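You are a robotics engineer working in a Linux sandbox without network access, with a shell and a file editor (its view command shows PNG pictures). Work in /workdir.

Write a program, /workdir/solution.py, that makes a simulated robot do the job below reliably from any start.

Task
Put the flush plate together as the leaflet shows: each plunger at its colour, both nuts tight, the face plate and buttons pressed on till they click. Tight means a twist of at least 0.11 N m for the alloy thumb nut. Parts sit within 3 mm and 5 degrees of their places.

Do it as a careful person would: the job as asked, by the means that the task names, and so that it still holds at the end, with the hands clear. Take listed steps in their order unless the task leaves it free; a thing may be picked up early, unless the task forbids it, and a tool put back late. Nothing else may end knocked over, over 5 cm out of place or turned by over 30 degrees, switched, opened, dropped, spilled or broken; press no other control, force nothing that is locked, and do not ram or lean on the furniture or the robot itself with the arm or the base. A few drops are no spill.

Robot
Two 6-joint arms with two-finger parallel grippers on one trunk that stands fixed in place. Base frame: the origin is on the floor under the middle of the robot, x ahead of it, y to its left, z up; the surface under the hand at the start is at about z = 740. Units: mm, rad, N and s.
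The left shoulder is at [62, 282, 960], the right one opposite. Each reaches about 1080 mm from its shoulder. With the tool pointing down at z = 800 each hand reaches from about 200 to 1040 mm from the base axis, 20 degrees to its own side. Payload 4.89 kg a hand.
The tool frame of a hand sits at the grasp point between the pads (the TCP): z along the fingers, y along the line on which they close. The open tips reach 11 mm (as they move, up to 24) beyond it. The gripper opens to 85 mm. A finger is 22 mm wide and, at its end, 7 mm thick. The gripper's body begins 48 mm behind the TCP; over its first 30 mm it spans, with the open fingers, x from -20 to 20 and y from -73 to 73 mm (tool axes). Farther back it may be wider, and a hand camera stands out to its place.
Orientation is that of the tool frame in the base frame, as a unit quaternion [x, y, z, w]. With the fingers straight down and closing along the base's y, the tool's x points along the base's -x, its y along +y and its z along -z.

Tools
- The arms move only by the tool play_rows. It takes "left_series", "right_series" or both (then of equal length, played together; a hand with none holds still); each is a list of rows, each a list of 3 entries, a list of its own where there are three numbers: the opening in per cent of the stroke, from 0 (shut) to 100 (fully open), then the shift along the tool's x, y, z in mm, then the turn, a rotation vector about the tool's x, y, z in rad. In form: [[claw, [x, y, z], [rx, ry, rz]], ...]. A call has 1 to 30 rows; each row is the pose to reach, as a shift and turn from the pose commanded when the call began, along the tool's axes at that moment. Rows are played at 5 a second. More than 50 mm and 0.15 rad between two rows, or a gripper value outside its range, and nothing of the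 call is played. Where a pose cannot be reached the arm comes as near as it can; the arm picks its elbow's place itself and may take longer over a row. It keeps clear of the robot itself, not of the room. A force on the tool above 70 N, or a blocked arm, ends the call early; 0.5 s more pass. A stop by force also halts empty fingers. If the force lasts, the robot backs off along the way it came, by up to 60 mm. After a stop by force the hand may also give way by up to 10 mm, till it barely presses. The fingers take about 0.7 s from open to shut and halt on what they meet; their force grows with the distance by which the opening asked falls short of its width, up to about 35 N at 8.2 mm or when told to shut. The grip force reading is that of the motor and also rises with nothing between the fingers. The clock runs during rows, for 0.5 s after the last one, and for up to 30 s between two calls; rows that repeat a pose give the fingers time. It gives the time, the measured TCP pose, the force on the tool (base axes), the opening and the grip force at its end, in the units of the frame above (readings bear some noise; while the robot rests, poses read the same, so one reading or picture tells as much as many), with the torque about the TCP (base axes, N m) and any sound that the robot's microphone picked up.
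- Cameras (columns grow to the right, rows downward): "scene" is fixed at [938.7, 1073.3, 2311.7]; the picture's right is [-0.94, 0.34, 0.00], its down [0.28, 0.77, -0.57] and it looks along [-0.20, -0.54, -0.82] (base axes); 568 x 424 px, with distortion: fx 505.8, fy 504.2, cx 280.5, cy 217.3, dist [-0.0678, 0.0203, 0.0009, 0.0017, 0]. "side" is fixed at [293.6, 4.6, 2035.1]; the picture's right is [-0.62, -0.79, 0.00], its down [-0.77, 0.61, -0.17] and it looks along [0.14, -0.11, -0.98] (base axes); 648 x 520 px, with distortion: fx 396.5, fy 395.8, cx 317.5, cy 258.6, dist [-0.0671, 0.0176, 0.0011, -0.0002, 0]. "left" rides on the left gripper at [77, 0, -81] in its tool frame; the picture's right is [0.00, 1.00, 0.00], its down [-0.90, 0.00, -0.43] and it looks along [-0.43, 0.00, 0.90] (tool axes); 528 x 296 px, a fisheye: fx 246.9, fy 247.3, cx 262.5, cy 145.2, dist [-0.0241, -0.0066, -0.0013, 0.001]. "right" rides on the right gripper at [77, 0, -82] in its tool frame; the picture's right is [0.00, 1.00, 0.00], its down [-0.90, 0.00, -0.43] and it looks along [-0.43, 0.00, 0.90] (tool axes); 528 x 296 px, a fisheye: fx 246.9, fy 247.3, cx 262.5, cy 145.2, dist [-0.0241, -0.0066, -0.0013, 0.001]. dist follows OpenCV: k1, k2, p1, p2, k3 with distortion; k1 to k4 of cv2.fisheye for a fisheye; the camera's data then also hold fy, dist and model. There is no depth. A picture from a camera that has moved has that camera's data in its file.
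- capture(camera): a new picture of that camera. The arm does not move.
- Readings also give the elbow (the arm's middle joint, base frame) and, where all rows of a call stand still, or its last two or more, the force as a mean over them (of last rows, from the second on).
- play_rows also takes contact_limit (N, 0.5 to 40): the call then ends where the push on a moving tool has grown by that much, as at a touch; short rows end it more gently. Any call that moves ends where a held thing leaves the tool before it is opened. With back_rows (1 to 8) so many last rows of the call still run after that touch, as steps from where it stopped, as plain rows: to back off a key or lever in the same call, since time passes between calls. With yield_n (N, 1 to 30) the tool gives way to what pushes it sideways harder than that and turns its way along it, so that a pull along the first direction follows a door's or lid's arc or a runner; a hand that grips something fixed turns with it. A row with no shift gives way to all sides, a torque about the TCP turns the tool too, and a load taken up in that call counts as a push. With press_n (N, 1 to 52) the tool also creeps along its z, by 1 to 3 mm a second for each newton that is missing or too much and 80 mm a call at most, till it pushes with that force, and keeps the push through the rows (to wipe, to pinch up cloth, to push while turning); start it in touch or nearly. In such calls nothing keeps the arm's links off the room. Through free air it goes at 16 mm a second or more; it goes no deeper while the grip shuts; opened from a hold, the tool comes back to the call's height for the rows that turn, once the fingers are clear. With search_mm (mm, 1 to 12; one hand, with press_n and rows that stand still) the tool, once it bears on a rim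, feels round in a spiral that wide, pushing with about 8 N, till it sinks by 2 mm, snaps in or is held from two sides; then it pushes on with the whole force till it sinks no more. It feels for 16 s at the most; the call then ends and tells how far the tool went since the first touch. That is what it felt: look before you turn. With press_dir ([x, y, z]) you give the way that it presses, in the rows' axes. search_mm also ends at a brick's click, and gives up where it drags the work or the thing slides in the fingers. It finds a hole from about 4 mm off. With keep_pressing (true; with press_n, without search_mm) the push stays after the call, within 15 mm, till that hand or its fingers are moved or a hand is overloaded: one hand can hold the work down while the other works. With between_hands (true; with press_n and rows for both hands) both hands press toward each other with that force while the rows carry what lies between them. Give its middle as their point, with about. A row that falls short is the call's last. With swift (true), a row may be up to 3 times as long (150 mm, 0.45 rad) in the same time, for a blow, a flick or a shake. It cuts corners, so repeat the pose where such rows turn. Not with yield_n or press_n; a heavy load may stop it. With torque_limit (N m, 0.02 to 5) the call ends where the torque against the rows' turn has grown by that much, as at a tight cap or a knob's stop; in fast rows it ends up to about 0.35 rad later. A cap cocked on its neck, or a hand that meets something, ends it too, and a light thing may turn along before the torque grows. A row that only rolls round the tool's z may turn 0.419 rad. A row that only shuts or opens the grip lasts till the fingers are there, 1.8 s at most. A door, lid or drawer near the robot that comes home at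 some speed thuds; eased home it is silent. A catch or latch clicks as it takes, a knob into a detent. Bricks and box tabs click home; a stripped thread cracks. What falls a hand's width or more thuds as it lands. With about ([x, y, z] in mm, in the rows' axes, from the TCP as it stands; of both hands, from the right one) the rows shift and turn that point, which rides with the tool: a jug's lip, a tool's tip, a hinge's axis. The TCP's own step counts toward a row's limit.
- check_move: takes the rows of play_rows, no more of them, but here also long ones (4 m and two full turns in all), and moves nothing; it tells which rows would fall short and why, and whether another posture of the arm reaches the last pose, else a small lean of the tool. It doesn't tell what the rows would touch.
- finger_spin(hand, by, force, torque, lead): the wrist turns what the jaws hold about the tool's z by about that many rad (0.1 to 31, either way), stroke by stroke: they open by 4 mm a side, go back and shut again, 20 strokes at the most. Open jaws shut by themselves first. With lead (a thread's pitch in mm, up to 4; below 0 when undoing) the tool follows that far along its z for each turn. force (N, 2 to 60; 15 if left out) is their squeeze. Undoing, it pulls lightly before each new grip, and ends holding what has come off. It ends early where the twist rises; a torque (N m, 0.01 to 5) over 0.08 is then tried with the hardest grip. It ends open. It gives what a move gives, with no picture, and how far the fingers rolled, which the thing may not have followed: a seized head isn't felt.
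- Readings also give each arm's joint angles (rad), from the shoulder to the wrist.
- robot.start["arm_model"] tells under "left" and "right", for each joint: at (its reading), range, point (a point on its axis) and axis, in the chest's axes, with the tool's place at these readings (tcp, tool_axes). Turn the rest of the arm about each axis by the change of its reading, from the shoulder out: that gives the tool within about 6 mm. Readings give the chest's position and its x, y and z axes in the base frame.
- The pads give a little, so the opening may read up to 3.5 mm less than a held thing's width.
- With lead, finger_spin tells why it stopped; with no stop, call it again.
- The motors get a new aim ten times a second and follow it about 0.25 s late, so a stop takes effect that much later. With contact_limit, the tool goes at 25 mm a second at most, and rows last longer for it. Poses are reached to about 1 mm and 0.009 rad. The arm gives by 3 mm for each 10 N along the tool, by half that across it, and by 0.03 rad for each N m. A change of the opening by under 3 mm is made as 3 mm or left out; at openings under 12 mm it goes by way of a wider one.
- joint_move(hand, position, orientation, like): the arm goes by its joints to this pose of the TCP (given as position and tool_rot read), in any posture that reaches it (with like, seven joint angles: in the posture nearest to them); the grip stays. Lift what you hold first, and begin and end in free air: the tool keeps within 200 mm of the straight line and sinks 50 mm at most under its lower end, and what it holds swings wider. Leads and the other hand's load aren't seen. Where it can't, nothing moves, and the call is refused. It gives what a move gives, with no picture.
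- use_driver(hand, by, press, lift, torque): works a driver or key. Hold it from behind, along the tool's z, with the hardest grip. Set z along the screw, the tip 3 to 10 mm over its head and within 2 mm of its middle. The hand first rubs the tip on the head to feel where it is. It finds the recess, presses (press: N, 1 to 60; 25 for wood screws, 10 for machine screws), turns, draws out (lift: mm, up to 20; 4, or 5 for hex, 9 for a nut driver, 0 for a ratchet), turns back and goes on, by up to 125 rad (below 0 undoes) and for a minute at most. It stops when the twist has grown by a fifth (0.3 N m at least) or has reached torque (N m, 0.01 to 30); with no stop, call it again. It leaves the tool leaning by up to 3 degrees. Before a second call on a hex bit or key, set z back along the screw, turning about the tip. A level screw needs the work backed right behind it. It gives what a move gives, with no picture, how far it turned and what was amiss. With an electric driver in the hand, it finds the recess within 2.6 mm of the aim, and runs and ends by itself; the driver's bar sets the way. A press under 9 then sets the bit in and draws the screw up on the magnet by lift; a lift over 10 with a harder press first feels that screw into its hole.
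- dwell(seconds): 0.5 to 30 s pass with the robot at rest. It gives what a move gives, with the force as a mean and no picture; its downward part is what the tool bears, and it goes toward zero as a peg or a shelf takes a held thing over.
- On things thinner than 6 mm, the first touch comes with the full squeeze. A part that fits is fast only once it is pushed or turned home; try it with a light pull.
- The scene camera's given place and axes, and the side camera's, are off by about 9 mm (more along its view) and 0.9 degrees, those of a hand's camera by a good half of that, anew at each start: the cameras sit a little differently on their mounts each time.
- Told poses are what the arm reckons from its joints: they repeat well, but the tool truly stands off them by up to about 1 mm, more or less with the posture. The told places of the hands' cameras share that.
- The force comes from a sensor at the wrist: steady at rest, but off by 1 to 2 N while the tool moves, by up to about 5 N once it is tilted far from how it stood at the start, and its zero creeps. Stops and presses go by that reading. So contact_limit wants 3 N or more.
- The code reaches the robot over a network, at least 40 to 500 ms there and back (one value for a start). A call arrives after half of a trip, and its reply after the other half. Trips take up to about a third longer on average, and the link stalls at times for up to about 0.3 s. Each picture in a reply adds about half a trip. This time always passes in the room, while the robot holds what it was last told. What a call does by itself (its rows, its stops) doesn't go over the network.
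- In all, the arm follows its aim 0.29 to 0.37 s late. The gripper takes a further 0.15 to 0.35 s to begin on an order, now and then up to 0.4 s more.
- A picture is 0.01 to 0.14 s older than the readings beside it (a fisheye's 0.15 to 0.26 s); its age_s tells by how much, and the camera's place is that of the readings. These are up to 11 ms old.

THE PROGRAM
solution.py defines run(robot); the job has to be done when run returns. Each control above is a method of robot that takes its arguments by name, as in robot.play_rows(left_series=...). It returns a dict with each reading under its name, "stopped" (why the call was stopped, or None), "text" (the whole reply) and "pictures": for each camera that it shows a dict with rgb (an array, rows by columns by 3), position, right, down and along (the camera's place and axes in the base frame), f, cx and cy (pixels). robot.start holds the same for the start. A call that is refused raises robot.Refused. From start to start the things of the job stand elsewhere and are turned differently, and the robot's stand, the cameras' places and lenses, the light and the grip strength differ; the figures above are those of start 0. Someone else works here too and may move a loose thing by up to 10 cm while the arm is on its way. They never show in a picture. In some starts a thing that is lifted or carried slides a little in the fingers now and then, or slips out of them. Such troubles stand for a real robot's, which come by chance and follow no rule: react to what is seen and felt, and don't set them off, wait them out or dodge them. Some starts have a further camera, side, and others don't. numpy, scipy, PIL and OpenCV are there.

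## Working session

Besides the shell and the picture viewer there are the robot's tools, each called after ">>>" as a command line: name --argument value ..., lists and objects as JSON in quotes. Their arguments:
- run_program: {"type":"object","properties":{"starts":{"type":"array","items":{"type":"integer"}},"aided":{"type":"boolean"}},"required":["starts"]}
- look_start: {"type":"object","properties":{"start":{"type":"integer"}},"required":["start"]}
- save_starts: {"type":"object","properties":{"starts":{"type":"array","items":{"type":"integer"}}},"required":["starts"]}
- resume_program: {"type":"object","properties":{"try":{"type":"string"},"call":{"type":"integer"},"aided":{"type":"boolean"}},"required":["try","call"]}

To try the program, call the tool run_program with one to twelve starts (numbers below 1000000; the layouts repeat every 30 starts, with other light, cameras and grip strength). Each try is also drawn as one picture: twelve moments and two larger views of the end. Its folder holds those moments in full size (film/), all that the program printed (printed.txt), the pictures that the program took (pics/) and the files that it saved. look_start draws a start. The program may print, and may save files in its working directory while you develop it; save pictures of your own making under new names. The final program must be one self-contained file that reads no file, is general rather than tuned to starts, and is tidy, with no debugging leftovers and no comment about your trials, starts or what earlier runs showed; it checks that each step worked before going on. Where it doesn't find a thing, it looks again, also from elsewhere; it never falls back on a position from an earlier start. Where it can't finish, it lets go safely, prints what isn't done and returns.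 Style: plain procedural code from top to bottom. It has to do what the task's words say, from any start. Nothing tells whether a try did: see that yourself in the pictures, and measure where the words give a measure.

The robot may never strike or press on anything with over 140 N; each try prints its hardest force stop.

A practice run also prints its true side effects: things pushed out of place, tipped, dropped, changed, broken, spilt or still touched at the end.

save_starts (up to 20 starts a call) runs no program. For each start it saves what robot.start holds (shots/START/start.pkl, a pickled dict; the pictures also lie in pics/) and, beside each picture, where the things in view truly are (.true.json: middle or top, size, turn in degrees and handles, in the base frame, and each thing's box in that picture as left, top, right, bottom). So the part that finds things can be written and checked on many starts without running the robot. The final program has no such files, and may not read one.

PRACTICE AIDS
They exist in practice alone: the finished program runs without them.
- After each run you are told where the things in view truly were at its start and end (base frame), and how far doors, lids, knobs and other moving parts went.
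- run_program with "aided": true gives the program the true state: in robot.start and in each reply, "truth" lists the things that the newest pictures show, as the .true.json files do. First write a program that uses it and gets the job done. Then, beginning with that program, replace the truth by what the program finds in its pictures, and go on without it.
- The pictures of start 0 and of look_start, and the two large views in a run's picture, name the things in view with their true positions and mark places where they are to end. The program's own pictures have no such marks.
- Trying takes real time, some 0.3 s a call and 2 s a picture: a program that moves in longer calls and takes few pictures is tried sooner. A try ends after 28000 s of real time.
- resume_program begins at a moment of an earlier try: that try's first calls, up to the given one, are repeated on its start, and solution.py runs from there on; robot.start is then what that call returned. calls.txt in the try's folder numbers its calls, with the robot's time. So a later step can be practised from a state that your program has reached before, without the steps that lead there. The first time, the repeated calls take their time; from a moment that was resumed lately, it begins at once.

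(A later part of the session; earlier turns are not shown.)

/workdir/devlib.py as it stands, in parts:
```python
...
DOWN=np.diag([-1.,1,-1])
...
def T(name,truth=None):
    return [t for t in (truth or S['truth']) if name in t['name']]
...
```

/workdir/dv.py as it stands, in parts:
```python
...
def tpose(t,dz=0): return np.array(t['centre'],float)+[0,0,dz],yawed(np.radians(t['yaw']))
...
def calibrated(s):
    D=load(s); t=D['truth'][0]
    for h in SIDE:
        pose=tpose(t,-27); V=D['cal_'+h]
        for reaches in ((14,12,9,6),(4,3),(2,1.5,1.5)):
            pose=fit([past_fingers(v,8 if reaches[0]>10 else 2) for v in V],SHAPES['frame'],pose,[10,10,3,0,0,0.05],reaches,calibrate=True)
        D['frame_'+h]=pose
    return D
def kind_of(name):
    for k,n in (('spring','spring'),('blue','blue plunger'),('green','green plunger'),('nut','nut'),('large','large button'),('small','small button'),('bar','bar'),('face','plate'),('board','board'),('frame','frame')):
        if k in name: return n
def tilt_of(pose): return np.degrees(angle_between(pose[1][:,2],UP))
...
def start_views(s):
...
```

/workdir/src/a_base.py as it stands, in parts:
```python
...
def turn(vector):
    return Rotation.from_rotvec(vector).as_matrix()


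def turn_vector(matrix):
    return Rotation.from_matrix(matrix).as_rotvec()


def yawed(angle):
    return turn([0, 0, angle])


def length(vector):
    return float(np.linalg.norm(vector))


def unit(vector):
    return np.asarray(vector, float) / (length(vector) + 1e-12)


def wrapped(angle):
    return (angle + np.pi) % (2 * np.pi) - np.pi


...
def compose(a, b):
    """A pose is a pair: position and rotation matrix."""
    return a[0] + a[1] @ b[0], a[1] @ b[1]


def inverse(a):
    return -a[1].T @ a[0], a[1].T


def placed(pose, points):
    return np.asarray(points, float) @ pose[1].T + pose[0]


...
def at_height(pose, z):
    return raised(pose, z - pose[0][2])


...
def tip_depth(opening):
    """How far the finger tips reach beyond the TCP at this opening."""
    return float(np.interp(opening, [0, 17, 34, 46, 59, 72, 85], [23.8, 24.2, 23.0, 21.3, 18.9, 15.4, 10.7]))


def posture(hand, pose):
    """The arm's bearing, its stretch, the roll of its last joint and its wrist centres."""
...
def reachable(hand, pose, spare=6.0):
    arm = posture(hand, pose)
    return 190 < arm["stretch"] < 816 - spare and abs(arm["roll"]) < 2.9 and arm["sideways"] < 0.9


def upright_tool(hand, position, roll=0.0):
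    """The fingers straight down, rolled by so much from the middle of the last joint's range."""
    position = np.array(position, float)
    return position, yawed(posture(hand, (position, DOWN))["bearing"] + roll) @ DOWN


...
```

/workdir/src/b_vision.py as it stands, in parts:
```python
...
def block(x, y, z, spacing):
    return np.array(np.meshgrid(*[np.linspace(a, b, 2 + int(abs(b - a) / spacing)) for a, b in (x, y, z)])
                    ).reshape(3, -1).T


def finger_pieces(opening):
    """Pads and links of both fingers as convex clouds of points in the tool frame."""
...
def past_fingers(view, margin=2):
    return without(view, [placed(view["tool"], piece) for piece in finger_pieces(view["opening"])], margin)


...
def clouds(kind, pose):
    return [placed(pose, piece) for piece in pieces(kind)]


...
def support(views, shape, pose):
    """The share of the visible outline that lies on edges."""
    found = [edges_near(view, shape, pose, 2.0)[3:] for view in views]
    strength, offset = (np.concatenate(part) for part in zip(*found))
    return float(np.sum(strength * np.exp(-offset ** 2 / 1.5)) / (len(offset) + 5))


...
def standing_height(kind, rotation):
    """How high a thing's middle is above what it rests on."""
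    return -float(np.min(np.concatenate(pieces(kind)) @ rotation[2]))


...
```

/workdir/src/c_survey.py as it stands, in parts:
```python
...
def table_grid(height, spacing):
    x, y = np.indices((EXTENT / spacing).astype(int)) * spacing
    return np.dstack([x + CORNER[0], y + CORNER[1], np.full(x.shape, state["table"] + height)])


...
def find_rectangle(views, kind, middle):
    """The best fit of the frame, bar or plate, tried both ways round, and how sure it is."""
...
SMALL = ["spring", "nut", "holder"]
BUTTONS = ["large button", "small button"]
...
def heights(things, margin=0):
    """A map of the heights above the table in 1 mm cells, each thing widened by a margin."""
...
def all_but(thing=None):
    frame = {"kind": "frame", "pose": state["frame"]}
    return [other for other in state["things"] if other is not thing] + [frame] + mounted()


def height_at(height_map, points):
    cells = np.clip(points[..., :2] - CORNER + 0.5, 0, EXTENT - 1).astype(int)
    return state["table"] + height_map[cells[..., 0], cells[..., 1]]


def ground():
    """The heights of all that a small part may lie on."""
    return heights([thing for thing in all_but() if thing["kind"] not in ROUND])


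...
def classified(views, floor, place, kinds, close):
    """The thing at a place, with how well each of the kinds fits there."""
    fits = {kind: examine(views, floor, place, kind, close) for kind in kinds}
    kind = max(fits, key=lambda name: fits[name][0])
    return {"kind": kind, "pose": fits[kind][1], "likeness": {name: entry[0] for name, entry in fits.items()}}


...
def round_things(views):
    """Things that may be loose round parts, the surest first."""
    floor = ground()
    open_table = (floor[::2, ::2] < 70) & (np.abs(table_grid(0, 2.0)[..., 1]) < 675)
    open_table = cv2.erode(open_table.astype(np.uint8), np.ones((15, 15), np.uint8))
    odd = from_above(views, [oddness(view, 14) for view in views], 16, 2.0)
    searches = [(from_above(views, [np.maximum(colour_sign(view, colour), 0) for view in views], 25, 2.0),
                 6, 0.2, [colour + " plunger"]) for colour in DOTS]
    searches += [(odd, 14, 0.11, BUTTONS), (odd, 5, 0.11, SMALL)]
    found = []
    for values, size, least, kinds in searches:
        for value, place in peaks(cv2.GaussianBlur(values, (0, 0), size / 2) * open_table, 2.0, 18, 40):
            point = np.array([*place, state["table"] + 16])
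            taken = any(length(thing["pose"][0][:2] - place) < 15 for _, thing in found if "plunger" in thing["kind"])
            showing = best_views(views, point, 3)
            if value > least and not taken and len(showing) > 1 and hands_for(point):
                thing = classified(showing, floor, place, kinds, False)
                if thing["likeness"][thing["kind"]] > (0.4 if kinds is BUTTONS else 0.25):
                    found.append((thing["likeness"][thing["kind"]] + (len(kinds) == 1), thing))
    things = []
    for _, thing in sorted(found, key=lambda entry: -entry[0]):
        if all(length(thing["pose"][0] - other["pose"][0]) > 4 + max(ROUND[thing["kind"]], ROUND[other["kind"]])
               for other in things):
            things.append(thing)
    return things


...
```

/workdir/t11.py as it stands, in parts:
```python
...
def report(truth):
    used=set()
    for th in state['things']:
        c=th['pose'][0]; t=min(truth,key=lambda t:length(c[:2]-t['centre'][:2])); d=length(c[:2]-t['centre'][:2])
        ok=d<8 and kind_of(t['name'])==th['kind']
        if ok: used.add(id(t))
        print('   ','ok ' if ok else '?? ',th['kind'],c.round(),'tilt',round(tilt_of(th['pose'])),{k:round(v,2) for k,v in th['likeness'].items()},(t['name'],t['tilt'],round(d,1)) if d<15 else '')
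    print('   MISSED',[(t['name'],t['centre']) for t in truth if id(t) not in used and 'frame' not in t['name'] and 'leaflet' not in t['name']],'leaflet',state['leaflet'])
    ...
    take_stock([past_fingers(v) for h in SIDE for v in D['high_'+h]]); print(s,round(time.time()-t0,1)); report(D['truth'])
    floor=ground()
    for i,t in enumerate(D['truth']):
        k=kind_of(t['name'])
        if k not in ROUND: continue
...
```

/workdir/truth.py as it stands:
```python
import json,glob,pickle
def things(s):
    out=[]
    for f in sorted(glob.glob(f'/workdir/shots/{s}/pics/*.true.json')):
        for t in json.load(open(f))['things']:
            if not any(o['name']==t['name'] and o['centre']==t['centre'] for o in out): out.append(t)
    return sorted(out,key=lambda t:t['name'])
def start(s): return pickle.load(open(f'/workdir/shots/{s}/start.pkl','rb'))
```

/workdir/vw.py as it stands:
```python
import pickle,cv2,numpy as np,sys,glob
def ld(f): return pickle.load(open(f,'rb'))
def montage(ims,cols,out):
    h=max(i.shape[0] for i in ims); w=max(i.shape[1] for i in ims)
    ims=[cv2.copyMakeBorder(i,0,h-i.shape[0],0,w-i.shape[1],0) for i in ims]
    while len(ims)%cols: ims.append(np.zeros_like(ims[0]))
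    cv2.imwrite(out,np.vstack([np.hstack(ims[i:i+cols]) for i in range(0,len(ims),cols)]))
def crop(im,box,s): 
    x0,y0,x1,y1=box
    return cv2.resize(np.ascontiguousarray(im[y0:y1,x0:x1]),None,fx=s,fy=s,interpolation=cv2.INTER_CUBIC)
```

```bash
cd /workdir && python3 - <<'E'
s=open('src/c_survey.py').read()
s=s.replace('''    open_table = (floor[::2, ::2] < 70) & (np.abs(table_grid(0, 2.0)[..., 1]) < 675)
''','''    open_table = (heights([])[::2, ::2] < 20) & (np.abs(table_grid(0, 2.0)[..., 1]) < 675)
''')
s=s.replace('''    kind = max(fits, key=lambda name: fits[name][0])
''','''    kind = max(fits, key=lambda name: fits[name][0] - 0.14 * (name == "nut"))
''')
s=s.replace('''                if thing["likeness"][thing["kind"]] > (0.4 if kinds is BUTTONS else 0.25):
''','''                thing["likeness"] = {kind: sure * min(1.0, value / (2 * least))
                                     for kind, sure in thing["likeness"].items()}
                thing["blob"]=value
                if thing["likeness"][thing["kind"]] > (0.3 if kinds is BUTTONS else 0.2):
''')
s=s.replace("(odd, 14, 0.11, BUTTONS), (odd, 5, 0.11, SMALL)","(odd, 14, 0.1, BUTTONS), (odd, 5, 0.12, SMALL)")
open('src/c_survey.py','w').write(s)
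s=open('t11.py').read()
s=s.replace("(t['name'],t['tilt'],round(d,1)) if d<15 else '')","(t['name'],t['tilt'],round(d,1)) if d<15 else '',round(th.get('blob',0),2))")
s=s.replace("    floor=ground()\n","    floor=ground()\n    if len(sys.argv)<2: continue\n")
open('t11.py','w').write(s)
E
time python3 t11.py | grep -v -e board -e plunger -e ' bar ' -e ' plate '
```

```text
61 12.5
    ok  nut [738. 175. 754.] tilt 0 {'spring': 0.3, 'nut': 0.84, 'holder': 0.35} ('alloy thumb nut', 0, 0.6) 0.25
    ok  nut [690. 399. 746.] tilt 5 {'spring': 0.42, 'nut': 0.81, 'holder': 0.39} ('alloy thumb nut', 0, 1.3) 0.27
    ok  small button [ 720. -390.  758.] tilt 0 {'large button': 0.3, 'small button': 0.79} ('small flush button', 0, 0.5) 0.24
    ??  holder [798. 328. 760.] tilt 0 {'spring': 0.56, 'nut': 0.54, 'holder': 0.77}  0.3
    ok  spring [641. 339. 753.] tilt 89 {'spring': 0.65, 'nut': 0.6, 'holder': 0.49} ('return spring', 90, 1.6) 0.27
    ok  spring [641. 173. 756.] tilt 89 {'spring': 0.58, 'nut': 0.51, 'holder': 0.53} ('return spring', 90, 1.5) 0.27
    ok  large button [ 673. -254.  758.] tilt 0 {'large button': 0.5, 'small button': 0.24} ('large flush button', 0, 0.7) 0.16
    ??  spring [ 690. -219.  756.] tilt 88 {'spring': 0.21, 'nut': 0.19, 'holder': 0.15}  0.19
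   MISSED [] leaflet (np.float64(992.0), np.float64(-308.0), np.float64(124.0))
63 10.8
    ??  holder [698. 228. 759.] tilt 0 {'spring': 0.53, 'nut': 0.46, 'holder': 0.7}  0.3
    ??  holder [698. 378. 759.] tilt 0 {'spring': 0.54, 'nut': 0.42, 'holder': 0.67}  0.3
    ok  nut [570. 161. 749.] tilt 36 {'spring': 0.29, 'nut': 0.59, 'holder': 0.26} ('alloy thumb nut', 41, 0.4) 0.23
    ok  large button [ 559. -224.  758.] tilt 0 {'large button': 0.59, 'small button': 0.26} ('large flush button', 0, 1.1) 0.17
    ok  small button [ 510. -454.  757.] tilt 24 {'large button': 0.3, 'small button': 0.56} ('small flush button', 24, 1.2) 0.25
    ??  spring [ 804. -639.  757.] tilt 61 {'spring': 0.5, 'nut': 0.54, 'holder': 0.3}  0.27
    ok  spring [535. 246. 751.] tilt 0 {'spring': 0.48, 'nut': 0.41, 'holder': 0.43} ('return spring', 0, 1.9) 0.28
    ok  spring [608. 308. 764.] tilt 0 {'spring': 0.39, 'nut': 0.35, 'holder': 0.35} ('return spring', 0, 0.7) 0.16
    ??  spring [880. 315. 761.] tilt 94 {'spring': 0.32, 'nut': 0.23, 'holder': 0.24}  0.23
    ??  spring [ 613. -639.  755.] tilt 59 {'spring': 0.28, 'nut': 0.28, 'holder': 0.16}  0.14
    ??  spring [603. 449. 757.] tilt 93 {'spring': 0.27, 'nut': 0.4, 'holder': 0.22} ('alloy thumb nut', 29, 7.4) 0.22
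   MISSED [('alloy thumb nut', [596.0, 448.0, 749.0])] leaflet (np.float64(868.0), np.float64(-308.0), np.float64(140.0))
69 10.6
    ok  nut [585. 352. 754.] tilt 0 {'spring': 0.5, 'nut': 0.69, 'holder': 0.35} ('alloy thumb nut', 0, 0.7) 0.25
    ??  holder [698. 227. 758.] tilt 0 {'spring': 0.58, 'nut': 0.52, 'holder': 0.69}  0.3
    ok  nut [515. 199. 744.] tilt 0 {'spring': 0.29, 'nut': 0.66, 'holder': 0.26} ('alloy thumb nut', 0, 0.9) 0.26
    ??  holder [698. 377. 759.] tilt 0 {'spring': 0.56, 'nut': 0.47, 'holder': 0.65}  0.3
    ok  large button [ 593. -275.  761.] tilt 0 {'large button': 0.64, 'small button': 0.22} ('large flush button', 0, 1.5) 0.18
    ok  small button [ 558. -446.  756.] tilt 15 {'large button': 0.28, 'small button': 0.6} ('small flush button', 19, 1.1) 0.23
    ok  spring [554. 252. 754.] tilt 0 {'spring': 0.52, 'nut': 0.49, 'holder': 0.48} ('return spring', 0, 1.3) 0.27
    ok  spring [499. 390. 755.] tilt 0 {'spring': 0.5, 'nut': 0.52, 'holder': 0.42} ('return spring', 0, 1.6) 0.29
    ??  spring [ 809. -638.  755.] tilt 62 {'spring': 0.4, 'nut': 0.39, 'holder': 0.23}  0.24
    ??  spring [ 584. -239.  760.] tilt 76 {'spring': 0.3, 'nut': 0.3, 'holder': 0.18}  0.22
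    ??  spring [847. 410. 762.] tilt 73 {'spring': 0.25, 'nut': 0.25, 'holder': 0.09}  0.14
   MISSED [] leaflet (np.float64(896.0), np.float64(-264.0), np.float64(164.0))
76 10.0
    ok  nut [663. 207. 754.] tilt 0 {'spring': 0.31, 'nut': 0.84, 'holder': 0.31} ('alloy thumb nut', 0, 0.7) 0.25
    ??  holder [748. 227. 759.] tilt 0 {'spring': 0.56, 'nut': 0.5, 'holder': 0.83}  0.3
    ??  holder [748. 377. 759.] tilt 0 {'spring': 0.56, 'nut': 0.52, 'holder': 0.78}  0.3
    ok  large button [ 668. -268.  758.] tilt 0 {'large button': 0.76, 'small button': 0.29} ('large flush button', 0, 0.2) 0.18
    ok  small button [ 656. -467.  756.] tilt 20 {'large button': 0.39, 'small button': 0.67} ('small flush button', 20, 0.4) 0.23
    ok  spring [615. 154. 755.] tilt 0 {'spring': 0.57, 'nut': 0.55, 'holder': 0.53} ('return spring', 0, 0.7) 0.25
    ok  spring [605. 244. 759.] tilt 26 {'spring': 0.55, 'nut': 0.53, 'holder': 0.53} ('return spring', 24, 0.4) 0.26
    ??  spring [607. 396. 754.] tilt 70 {'spring': 0.48, 'nut': 0.57, 'holder': 0.3} ('alloy thumb nut', 90, 6.3) 0.26
    ??  spring [ 829. -639.  755.] tilt 61 {'spring': 0.46, 'nut': 0.54, 'holder': 0.34}  0.25
    ??  spring [319. 253. 757.] tilt 30 {'spring': 0.25, 'nut': 0.2, 'holder': 0.21}  0.19
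    ??  spring [ 323. -212.  752.] tilt 22 {'spring': 0.2, 'nut': 0.21, 'holder': 0.19}  0.18
   MISSED [('alloy thumb nut', [605.0, 390.0, 750.0])] leaflet (np.float64(948.0), np.float64(-228.0), np.float64(200.0))
real	0m52.487s
user	0m52.276s
sys	0m0.653s
```

```bash
cd /workdir && python3 - <<'E'
s=open('src/c_survey.py').read()
s=s.replace('''                thing["blob"]=value
''','').replace("< 675)","< 640)")
open('src/c_survey.py','w').write(s)
E
cat > t14.py <<'E'
from dv import *
rng=np.random.default_rng(0)
for s in (61,63,69,76):
    D=calibrated(s); good=dict(state['mount']); 
    for h in SIDE:
        res=[]
        for trial in range(6):
            state['mount']=dict(D['mount'])
            if trial:
                state['mount']={k:(m[0]+rng.normal(0,3.5,3),m[1]@turn(rng.normal(0,0.006,3))) for k,m in good.items()}
            V=[past_fingers(v) for g in SIDE for v in D['high_'+g]]
            p0=pose=find_rectangle(V,'frame',0); pose=at_height(pose,740)
            C=D['cal_'+h]; C=[C[i] for i in (2,3,1,4,0,5)]
            for count,reaches,margin in ((2,(16,12,9,6),8),(4,(12,9,6,4),6),(6,(9,6,4,3),4),(6,(2,1.5,1.5),2)):
                pose=fit([past_fingers(v,margin) for v in C[:count]],SHAPES['frame'],at_height(pose,740),[8,8,0.3,0,0,0.04],reaches,calibrate=True)
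            ref=D['frame_'+h]
            res.append(f"{length((p0[0]-ref[0])[:2]):.0f}->{(pose[0]-ref[0]).round(1)} {np.degrees(length(turn_vector(pose[1].T@ref[1]))):.2f} s{support([past_fingers(v) for v in C],SHAPES['frame'],pose):.2f}")
        print(s,h,' | '.join(res),flush=True)
E
time python3 t14.py
```

```text
61 left 7->[0. 0. 0.] 0.00 s0.80 | 4->[0. 0. 0.] 0.00 s0.80 | 6->[0. 0. 0.] 0.00 s0.80 | 3->[ 0. -0.  0.] 0.00 s0.80 | 9->[4.  4.7 0. ] 1.64 s0.37 | 6->[-0. -0.  0.] 0.00 s0.80
61 right 7->[ 0.  -0.   0.1] 0.02 s0.78 | 6->[ 0.  -0.   0.1] 0.02 s0.78 | 2->[ 0.  -0.   0.1] 0.02 s0.78 | 4->[ 0.  -0.   0.1] 0.02 s0.78 | 3->[ 0.  -0.   0.1] 0.02 s0.78 | 3->[ 0.  -0.   0.1] 0.02 s0.78
63 left 8->[-0.  -0.   0.1] 0.02 s0.70 | 5->[-0.  -0.   0.1] 0.02 s0.70 | 8->[-0.  -0.   0.1] 0.02 s0.70 | 3->[-0.  -0.   0.1] 0.01 s0.70 | 4->[-0.  -0.   0.1] 0.03 s0.70 | 4->[-1.1 -1.4  0.6] 0.75 s0.44
63 right 8->[-0.  0. -0.] 0.01 s0.76 | 5->[-0.  0. -0.] 0.00 s0.76 | 3->[-0.  0. -0.] 0.00 s0.76 | 3->[-0.  0. -0.] 0.00 s0.76 | 2->[-0.  0. -0.] 0.00 s0.76 | 12->[-0.  0. -0.] 0.00 s0.76
69 left 11->[-0.  -0.   0.2] 0.02 s0.79 | 10->[-0.  -0.   0.2] 0.02 s0.79 | 2->[-0.  -0.   0.2] 0.02 s0.79 | 7->[-0.  -0.   0.2] 0.02 s0.79 | 5->[-0.  -0.   0.2] 0.02 s0.79 | 6->[-0.  -0.   0.2] 0.02 s0.79
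69 right 10->[-0.   0.  -0.1] 0.01 s0.75 | 6->[-0.   0.  -0.1] 0.01 s0.75 | 0->[-0.   0.  -0.1] 0.01 s0.75 | 4->[-0.   0.  -0.1] 0.00 s0.75 | 4->[-0.   0.  -0.1] 0.01 s0.75 | 6->[-0.   0.  -0.1] 0.01 s0.75
76 left 4->[-0.  -0.   0.1] 0.01 s0.77 | 5->[-0.  -0.   0.1] 0.01 s0.77 | 7->[-0.  -0.   0.1] 0.01 s0.77 | 1->[-0.  -0.   0.1] 0.01 s0.77 | 6->[-0.  -0.   0.1] 0.01 s0.77 | 1->[-0.  -0.   0.1] 0.01 s0.77
76 right 4->[ 0.  -0.   0.1] 0.00 s0.82 | 2->[ 0.  -0.   0.1] 0.00 s0.82 | 4->[ 0.  -0.   0.1] 0.01 s0.82 | 3->[ 0.  -0.   0.1] 0.00 s0.82 | 8->[ 0.  -0.   0.1] 0.00 s0.82 | 11->[-0.  -0.   0.1] 0.01 s0.82
real	1m27.600s
user	1m27.006s
sys	0m0.755s
```

```bash
cd /workdir && cat > src/d_plan.py <<'E'


# ---------------------------------------------------------------- planning grasps
# For each part: its width between the pads, the openings to take it and to let it go, where the finger tips go
# along its axis, the stretch of that axis that may be gripped, and the tilts at which it may be set down, with
# a price for each. From a small tilt it falls upright; a large one is a stop on the way.

STEM = {"width": 14.0, "take": 40, "leave": 26, "tips": 4.0, "zone": (3, 23), "rests": {0: 0, 1.17: 1.5}}
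KNOB = {"tips": 2.5, "zone": (-9, 9), "rests": {0: 0, 0.2: 0.5, 0.42: 1.5}}
GRIPS = {
    "spring": {"width": 26.4, "take": 45, "leave": 38, "tips": -3.0, "zone": (-12, 12),
               "rests": {0: 0, 0.17: 0.5, 0.35: 1.5}},
    "blue plunger": STEM,
    "green plunger": STEM,
    "nut": {"width": 19.6, "take": 35, "leave": 30, "tips": -3.0, "zone": (-5.5, 5.5),
            "rests": {0: 0, 0.25: 0.3, 0.5: 0.9, np.pi / 2: 3}},
    "large button": {"width": 58.0, "take": 74, "leave": 68, **KNOB},
    "small button": {"width": 41.6, "take": 58, "leave": 52, **KNOB},
    "bar": {"width": 32.0, "take": 50, "leave": 44, "tips": -2.2},
    "plate": {"width": 37.6, "take": 60, "leave": 46, "tips": -3.5},
}
MOST_LEAN = 0.97


def hand_points(kind):
    """Points on the hand, and where its pads sweep, as it takes a part; in the tool frame."""
    grasp = GRIPS[kind]
    tip = tip_depth(grasp["width"])
    pad = block((-11, 11), (grasp["width"] / 2, grasp["take"] / 2 + 7.5), (tip - 15, tip), 5)
    return np.concatenate([pad, pad * [1, -1, 1], np.concatenate(finger_pieces(grasp["take"])[2:])[::11],
                           block((-60, 40), (-40, 40), (-150, -66), 30), block((66, 100), (-17, 17), (-112, -74), 40)])


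def room(height_map, cloud):
    """The least gap between a cloud of points and what is under it."""
    return np.min(cloud[..., 2] - height_at(height_map, cloud), axis=-1)


def arm_fits(hand, pose, height_map, spare=1.0):
    wrists = posture(hand, pose)["wrists"][:, None] + block((-50, 50), (-50, 50), (-62, -62), 50)
    return reachable(hand, pose, spare) and room(height_map, wrists.reshape(-1, 3)) > 20


def straight_grasps(hand, thing, tight, loose):
    """Tool poses along an upright part's axis with their prices, the cheapest first."""
    kind, pose = thing["kind"], thing["pose"]
    grasp, points = GRIPS[kind], hand_points(kind)
    headings = {"bar": [0, np.pi], "plate": [-np.pi / 2, np.pi / 2]}.get(kind, np.arange(24) * np.pi / 12)
    tips = placed(pose, [3.9 * (kind == "plate"), 0, grasp["tips"]])
    outward = unit(np.cross(tips - state["shoulder"][hand], UP))
    found = []
    for heading in headings:
        for lean in (0,) if kind in ROUND else (0, 0.06, 0.12):
            rotation = turn(lean * outward) @ pose[1] @ yawed(heading) @ DOWN
            for lift in (0, 1, 2):
                tool = tips + (lift + 15 * lean) * UP - tip_depth(grasp["width"]) * rotation[:, 2], rotation
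                cloud = placed(tool, points)
                if room(tight, cloud) > 0.8 and arm_fits(hand, tool, loose):
                    crowded = np.mean(cloud[:, 2] < height_at(loose, cloud) + 1)
                    found.append((30 * lean + lift + 20 * crowded + 0.3 * abs(posture(hand, tool)["roll"]), tool))
                    break
    return sorted(found, key=lambda entry: entry[0])


def pad_cover(kind, middles, axis):
    """How much of a round part's gripped stretch lies on the pads, for places of its middle in the tool frame."""
    grasp = GRIPS[kind]
    tip = tip_depth(grasp["width"])

    def inside(offsets):
        points = middles[:, None] + offsets
        return np.minimum(11 - np.abs(points[..., 0]), 18 - np.abs(points[..., 2] - tip + 18))

    covered = np.clip(inside(np.outer(np.linspace(*grasp["zone"], 16), axis)) / 3.5, 0, 1).mean(axis=1)
    if grasp is STEM:
        covered *= inside(np.outer(np.linspace(-14, 14, 15), np.cross(axis, [0, 1, 0]))).max(axis=1) < -3
    return covered * np.ptp(grasp["zone"])


def leaning_grasps(hand, thing, tight, loose):
    """Grasps of a round part however it lies: price, tool pose, and the turn that rights it, the cheapest first."""
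    kind, (middle, attitude) = thing["kind"], thing["pose"]
    grasp, points, axis = GRIPS[kind], hand_points(kind), attitude[:, 2]
    tip = tip_depth(grasp["width"])
    places = block((-24, 24), (0, 0), (tip - 22, tip + 22), 1.5)
    closings = [side * unit(np.cross(UP, axis)) for side in (1, -1)]
    if abs(axis[2]) > 0.998:
        closings = [yawed(k * np.pi / 6)[:, 1] for k in range(12)]
    found = []
    for closing in closings:
        now = np.arctan2(np.cross(UP, axis) @ closing, axis[2])
        rests = {now: 6, **{side * rest: price for rest, price in grasp["rests"].items() for side in (1, -1)
                            if rest == 0 or rest < abs(now) - 0.15}}
        for lean in np.linspace(-MOST_LEAN, MOST_LEAN, 23):
            rotation = turn(lean * closing) @ np.c_[np.cross(UP, closing), closing, -UP]
            covered = pad_cover(kind, places, rotation.T @ axis)
            middles, covered = places[covered > 2.5], covered[covered > 2.5]
            cloud = middle + (points - middles[:, None]) @ rotation.T
            gap = room(tight, cloud)
            prices = (np.where(gap > 0.8, np.maximum(3 - gap, 0) * 0.3, np.inf) + 8 / covered
                      + 8 * np.mean(cloud[..., 2] < height_at(loose, cloud) + 1, axis=1))
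            for rest, price in rests.items():
                change = wrapped(rest - now)
                if abs(lean + change) <= MOST_LEAN and len(middles):
                    righting = turn(change * closing)
                    gap = (standing_height(kind, righting @ attitude)
                           + np.min((points - middles[:, None]) @ (righting @ rotation)[2], axis=1))
                    total = (prices + np.where(gap > 1.2, np.maximum(3.5 - gap, 0) * 0.3, np.inf)
                             + price + lean ** 2 + (lean + change) ** 2)
                    tool = middle - rotation @ middles[total.argmin()], rotation
                    if np.isfinite(total.min()) and arm_fits(hand, tool, loose):
                        found.append((total.min(), tool, righting))
    return sorted(found, key=lambda entry: entry[0])


def free_place(hand, thing, tool, then):
    """A tool pose that sets a part, held and turned as given, on a level, free spot in reach of the hand 'then'."""
    kind = thing["kind"]
    others = heights(all_but(thing.get("was", thing)))
    margin = np.ones((57, 57), np.uint8)
    highest, lowest = cv2.dilate(others, margin), cv2.erode(others, margin)
    loose = cv2.dilate(others, np.ones((21, 21), np.uint8))
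    points, held = hand_points(kind), compose(inverse(tool), thing["pose"])
    spots = block((450, 780), (-480, 480), (0, 0), 15)
    for spot in sorted(spots, key=lambda spot: length((spot - thing["pose"][0])[:2])):
        level = float(height_at(highest, spot))
        if level > min(height_at(lowest, spot), state["table"] + 10):
            continue
        found = []
        for heading in np.arange(16) * np.pi / 8:
            attitude = yawed(heading) @ thing["pose"][1]
            there = spot + (level + standing_height(kind, attitude)) * UP, attitude
            under, goal = np.concatenate(clouds(kind, there)), compose(there, inverse(held))
            if (np.all(height_at(highest, under) == level) and np.all(height_at(lowest, under) == level)
                    and room(loose, placed(goal, points)) > 0.5 and arm_fits(hand, goal, loose, 30)
                    and reachable(then, upright_tool(then, spot + (level + 100) * UP), 20)):
                arm = posture(hand, goal)
                found.append((abs(abs(arm["roll"]) - 0.8) + arm["sideways"] - arm["wrists"][:, 2].min() / 50, goal))
        if found:
            return min(found, key=lambda entry: entry[0])[1]
    return None
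E
cat > t15.py <<'E'
from dv import *
def truth_things(s,rng):
    T=TR.things(s); out=[]
    for t in T:
        k=kind_of(t['name'])
        if k is None: continue
        if k=='frame': state['frame']=tpose(t,-27); continue
        p=tpose(t)
        if k=='board':
            p=at_height(p,740)
            if 'parts' in t['name']:
                for x in (-75,75): out.append({'kind':'holder','pose':(p[0]+np.array([-20,x,19]),np.eye(3)),'likeness':{}})
        out.append({'kind':k,'pose':p,'likeness':{k:1},'tilt':t['tilt']})
    state['things']=out
    B=heights([t for t in out if t['kind']=='board'])
    for t in out:
        if t.get('tilt',0)>2 and t['kind'] in ROUND:
            best=[]
            for a in np.arange(36)*np.pi/18:
                R=yawed(a)@turn([0,np.radians(t['tilt']),0]); c=np.concatenate(clouds(t['kind'],(t['pose'][0],R)))
                best.append((abs(room(B,c))+0.01*rng.random(),R))
            t['pose']=(t['pose'][0],min(best,key=lambda e:e[0])[1])
    f=state['frame'][0]; state['leaflet']=(f[0]+190,f[1]-210,f[1]+210)
if __name__=='__main__':
  rng=np.random.default_rng(0)
  for s in range(30):
    start_views(s); truth_things(s,rng)
    for th in state['things']:
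        k=th['kind']
        if k not in GRIPS: continue
        hand='right' if k in BUTTONS+['plate'] else 'left'
        others=[t for t in all_but(th) if not (t['kind']=='holder' and length((t['pose'][0]-th['pose'][0])[:2])<10)]
        t0=time.time(); tight,loose=heights(others,1),heights(others,6)
        G=straight_grasps(hand,th,tight,loose) if th['tilt']<3 or k not in ROUND else []
        if G:
            if G[0][0]>0.9: print(s,k,'straight',round(G[0][0],2),len(G))
            continue
        if k not in ROUND: print(s,k,'NONE'); continue
        G=leaning_grasps(hand,th,tight,loose); t1=time.time()
        if not G: print(s,k,th['tilt'],'NONE'); continue
        c,tool,rt=G[0]; held=compose(inverse(tool),th['pose'])
        turned=(th['pose'][0],rt@th['pose'][1]); goal=free_place(hand,{**th,'pose':turned,'was':th},compose(turned,inverse(held)),hand)
        sl=lambda R: round(np.degrees(np.arcsin(R[2,0])))
        print(s,k,th['tilt'],'cost',round(c,2),'lean',sl(tool[1]),'->',goal and sl(goal[1]),'rest',round(tilt_of(turned)),'held',(held[0]-[0,0,tip_depth(GRIPS[k]['width'])]).round(1),'cover',pad_cover(k,held[0][None],held[1][:,2]).round(1),'to',goal and (goal[0]-tool[0]).round(),round(t1-t0,1),round(time.time()-t1,1),flush=True)
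E
time python3 t15.py
```

```text
0 spring 90 cost 5.13 lean -15 -> 55 rest 20 held [-0.7  0.  -0. ] cover [4.] to [-34. -20.  -6.] 2.6 0.0
0 small button 20 cost 0.75 lean 20 -> 0 rest 0 held [-6.5  0.  -5.9] cover [12.9] to [ -6. -42.  -9.] 1.8 0.1
1 nut 0 cost 1.53 lean 0 -> 0 rest 0 held [ 6.5  0.  -1.5] cover [5.2] to [ 6. 35.  0.] 9.4 0.1
1 spring 90 cost 1.93 lean 45 -> -45 rest 0 held [ 0.7 -0.  -1.5] cover [11.5] to [-9. -1.  0.] 3.0 0.0
1 spring 90 cost 2.87 lean 51 -> -30 rest 10 held [-5.1  0.  -2.9] cover [7.6] to [-39. -20.  -1.] 3.1 0.1
2 nut 0 cost 1.53 lean 0 -> 0 rest 0 held [-6.5  0.  -1.5] cover [5.2] to [-25.  -4.   0.] 9.3 0.1
3 nut 29 cost 3.25 lean 30 -> 16 rest 14 held [-9.5  0.  -4.4] cover [4.] to [-7. 34. -2.] 2.2 0.1
3 nut 41 cost 1.68 lean 10 -> -17 rest 14 held [ 8.   0.  -2.9] cover [6.8] to [ -4. -23.   1.] 2.4 0.1
3 small button 24 cost 0.78 lean 10 -> -14 rest 0 held [ 5.1  0.  -4.4] cover [11.6] to [-37.  18.  -7.] 3.0 0.1
4 nut 29 cost 1.54 lean 5 -> -10 rest 14 held [ 8.   0.  -2.9] cover [6.7] to [  4. -21.  -0.] 2.1 0.0
4 spring 90 cost 1.99 lean -35 -> 55 rest 0 held [-3.6  0.  -1.5] cover [11.5] to [ -7. -26.  -1.] 2.9 0.1
4 small button 6 cost 0.63 lean 5 -> -1 rest 0 held [ 3.6  0.  -5.9] cover [12.9] to [-56.   4.  -9.] 2.3 0.1
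5 nut 31 cost 3.12 lean 0 -> 31 rest 0 held [-9.5  0.  -0. ] cover [3.6] to [  6. -61.   6.] 1.9 0.1
6 large button 12 cost 0.66 lean 10 -> -2 rest 0 held [ 6.5  0.  -5.9] cover [12.9] to [-1. 47. -5.] 2.8 0.2
7 nut 42 cost 1.76 lean 10 -> -18 rest 14 held [ 8.   0.  -2.9] cover [6.8] to [-28. -14.   1.] 2.2 0.1
8 large button 11 cost 0.65 lean 10 -> -1 rest 0 held [ 3.6  0.  -5.9] cover [12.9] to [38. 95. -5.] 2.3 0.2
8 small button 19 cost 0.74 lean -15 -> 4 rest 0 held [-6.5  0.  -5.9] cover [12.9] to [71. -5.  5.] 2.3 0.1
9 blue plunger 110 cost 2.39 lean 15 -> -28 rest 67 held [15.3  0.  -4.4] cover [14.6] to [-125.   -4.   10.] 0.5 0.4
9 small button 19 cost 0.74 lean -15 -> 4 rest 0 held [-6.5  0.  -5.9] cover [12.9] to [-44.  -6.  -4.] 2.2 0.1
10 spring 90 cost 1.93 lean -45 -> 45 rest 0 held [-0.7  0.  -1.5] cover [11.5] to [-9. 15.  0.] 2.9 0.1
11 plate straight 1.09 6
12 spring 24 cost 0.56 lean -10 -> 14 rest 0 held [-6.5  0.  -7.3] cover [17.4] to [  3. -88.  -3.] 2.7 0.1
12 spring 0 cost 0.48 lean 5 -> 5 rest 0 held [-6.5  0.  -7.3] cover [17.3] to [164. -20.   8.] 14.0 0.1
12 small button 20 cost 0.76 lean 10 -> -10 rest 0 held [ 2.2  0.  -4.4] cover [11.5] to [  2. -45.  -6.] 2.5 0.1
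13 large button 15 cost 0.69 lean -15 -> 0 rest 0 held [-6.5  0.  -5.9] cover [12.9] to [-5. 55. -5.] 2.3 0.2
14 bar NONE
14 spring 90 cost 2.35 lean 45 -> -45 rest 0 held [0.7 0.  1.5] cover [7.7] to [-25.   0.   0.] 3.1 0.1
15 spring 23 cost 0.58 lean 5 -> -18 rest 0 held [ 6.5 -0.  -7.3] cover [17.4] to [-21.  -2.  -3.] 3.1 0.1
16 nut 90 NONE
16 spring 24 cost 0.56 lean -10 -> 14 rest 0 held [-6.5  0.  -7.3] cover [17.4] to [-32.   1.  -3.] 2.3 0.1
16 small button 20 cost 0.75 lean 20 -> 0 rest 0 held [-6.5  0.  -5.9] cover [12.9] to [19. 56.  1.] 1.6 0.1
17 spring 23 cost 0.54 lean -10 -> 13 rest 0 held [-6.5  0.  -7.3] cover [17.4] to [-5. 26. -3.] 2.4 0.1
18 spring 90 cost 5.16 lean -15 -> 55 rest 20 held [-0.7 -0.  -0. ] cover [4.] to [-34.  19.  -6.] 2.4 0.0
18 small button 25 cost 0.79 lean 10 -> -15 rest 0 held [ 5.1  0.  -4.4] cover [11.6] to [ -4. -47.  -7.] 1.8 0.1
19 nut 90 cost 4.0 lean 51 -> -11 rest 29 held [-8.   0.  -4.4] cover [5.1] to [-71.   6.  -1.] 1.6 0.1
19 spring 25 cost 0.56 lean -10 -> 15 rest 0 held [-6.5  0.  -7.3] cover [17.5] to [-28.  -1.  -2.] 3.4 0.1
19 small button 25 cost 0.79 lean 10 -> -15 rest 0 held [ 5.1  0.  -4.4] cover [11.6] to [-45.   0.  -7.] 2.1 0.1
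20 spring 90 cost 2.37 lean 40 -> -40 rest 10 held [-2.2  0.  -2.9] cover [10.5] to [-51.  31.  -2.] 2.5 0.1
21 nut 90 cost 2.72 lean 15 -> -46 rest 29 held [ 5.1  0.  -2.9] cover [8.5] to [10. 84.  8.] 1.5 0.1
22 nut 90 NONE
22 spring 90 cost 1.93 lean 45 -> -45 rest 0 held [ 0.7  0.  -1.5] cover [11.5] to [ 93. -19.   0.] 2.6 0.1
23 blue plunger 3 cost 0.49 lean 0 -> 0 rest 3 held [-6.5 -0.   4.4] cover [16.4] to [47.  2.  0.] 4.7 0.1
23 green plunger 110 cost 2.39 lean 15 -> -28 rest 67 held [15.3  0.  -4.4] cover [14.6] to [10. 11. 10.] 0.4 0.1
24 nut 30 cost 1.69 lean 10 -> 26 rest 14 held [-8.   0.  -2.9] cover [6.9] to [-29.   5.  -2.] 1.7 0.0
24 large button 15 cost 0.69 lean -15 -> 0 rest 0 held [-6.5  0.  -5.9] cover [12.9] to [-54.   9.  -5.] 1.8 0.1
25 nut 43 cost 1.77 lean 10 -> -19 rest 14 held [ 8.   0.  -2.9] cover [6.8] to [  4. -25.  -0.] 1.7 0.0
25 large button 15 cost 0.69 lean -15 -> 0 rest 0 held [-6.5 -0.  -5.9] cover [12.9] to [-52.  -1.  -5.] 1.8 0.1
26 spring 90 cost 1.93 lean 45 -> -45 rest 0 held [ 0.7 -0.  -1.5] cover [11.5] to [11. 14.  0.] 2.3 0.0
26 small button 24 cost 0.78 lean 10 -> -14 rest 0 held [ 5.1  0.  -4.4] cover [11.6] to [ -4. -42.  -7.] 2.5 0.1
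27 spring 90 cost 1.93 lean 45 -> -45 rest 0 held [ 0.7 -0.  -1.5] cover [11.5] to [-13.   3.   0.] 2.4 0.1
27 small button 15 cost 0.69 lean -15 -> 0 rest 0 held [-6.5  0.  -5.9] cover [12.9] to [-33.  -1.  -3.] 1.6 0.1
29 nut 90 cost 2.66 lean 15 -> -46 rest 29 held [ 5.1  0.  -2.9] cover [8.5] to [ 2. -8. -1.] 1.8 0.1
29 large button 13 cost 0.68 lean -10 -> 3 rest 0 held [-6.5  0.  -5.9] cover [12.9] to [-44.  44.  -5.] 2.2 0.2
real	2m37.232s
user	2m35.694s
sys	0m1.566s
```

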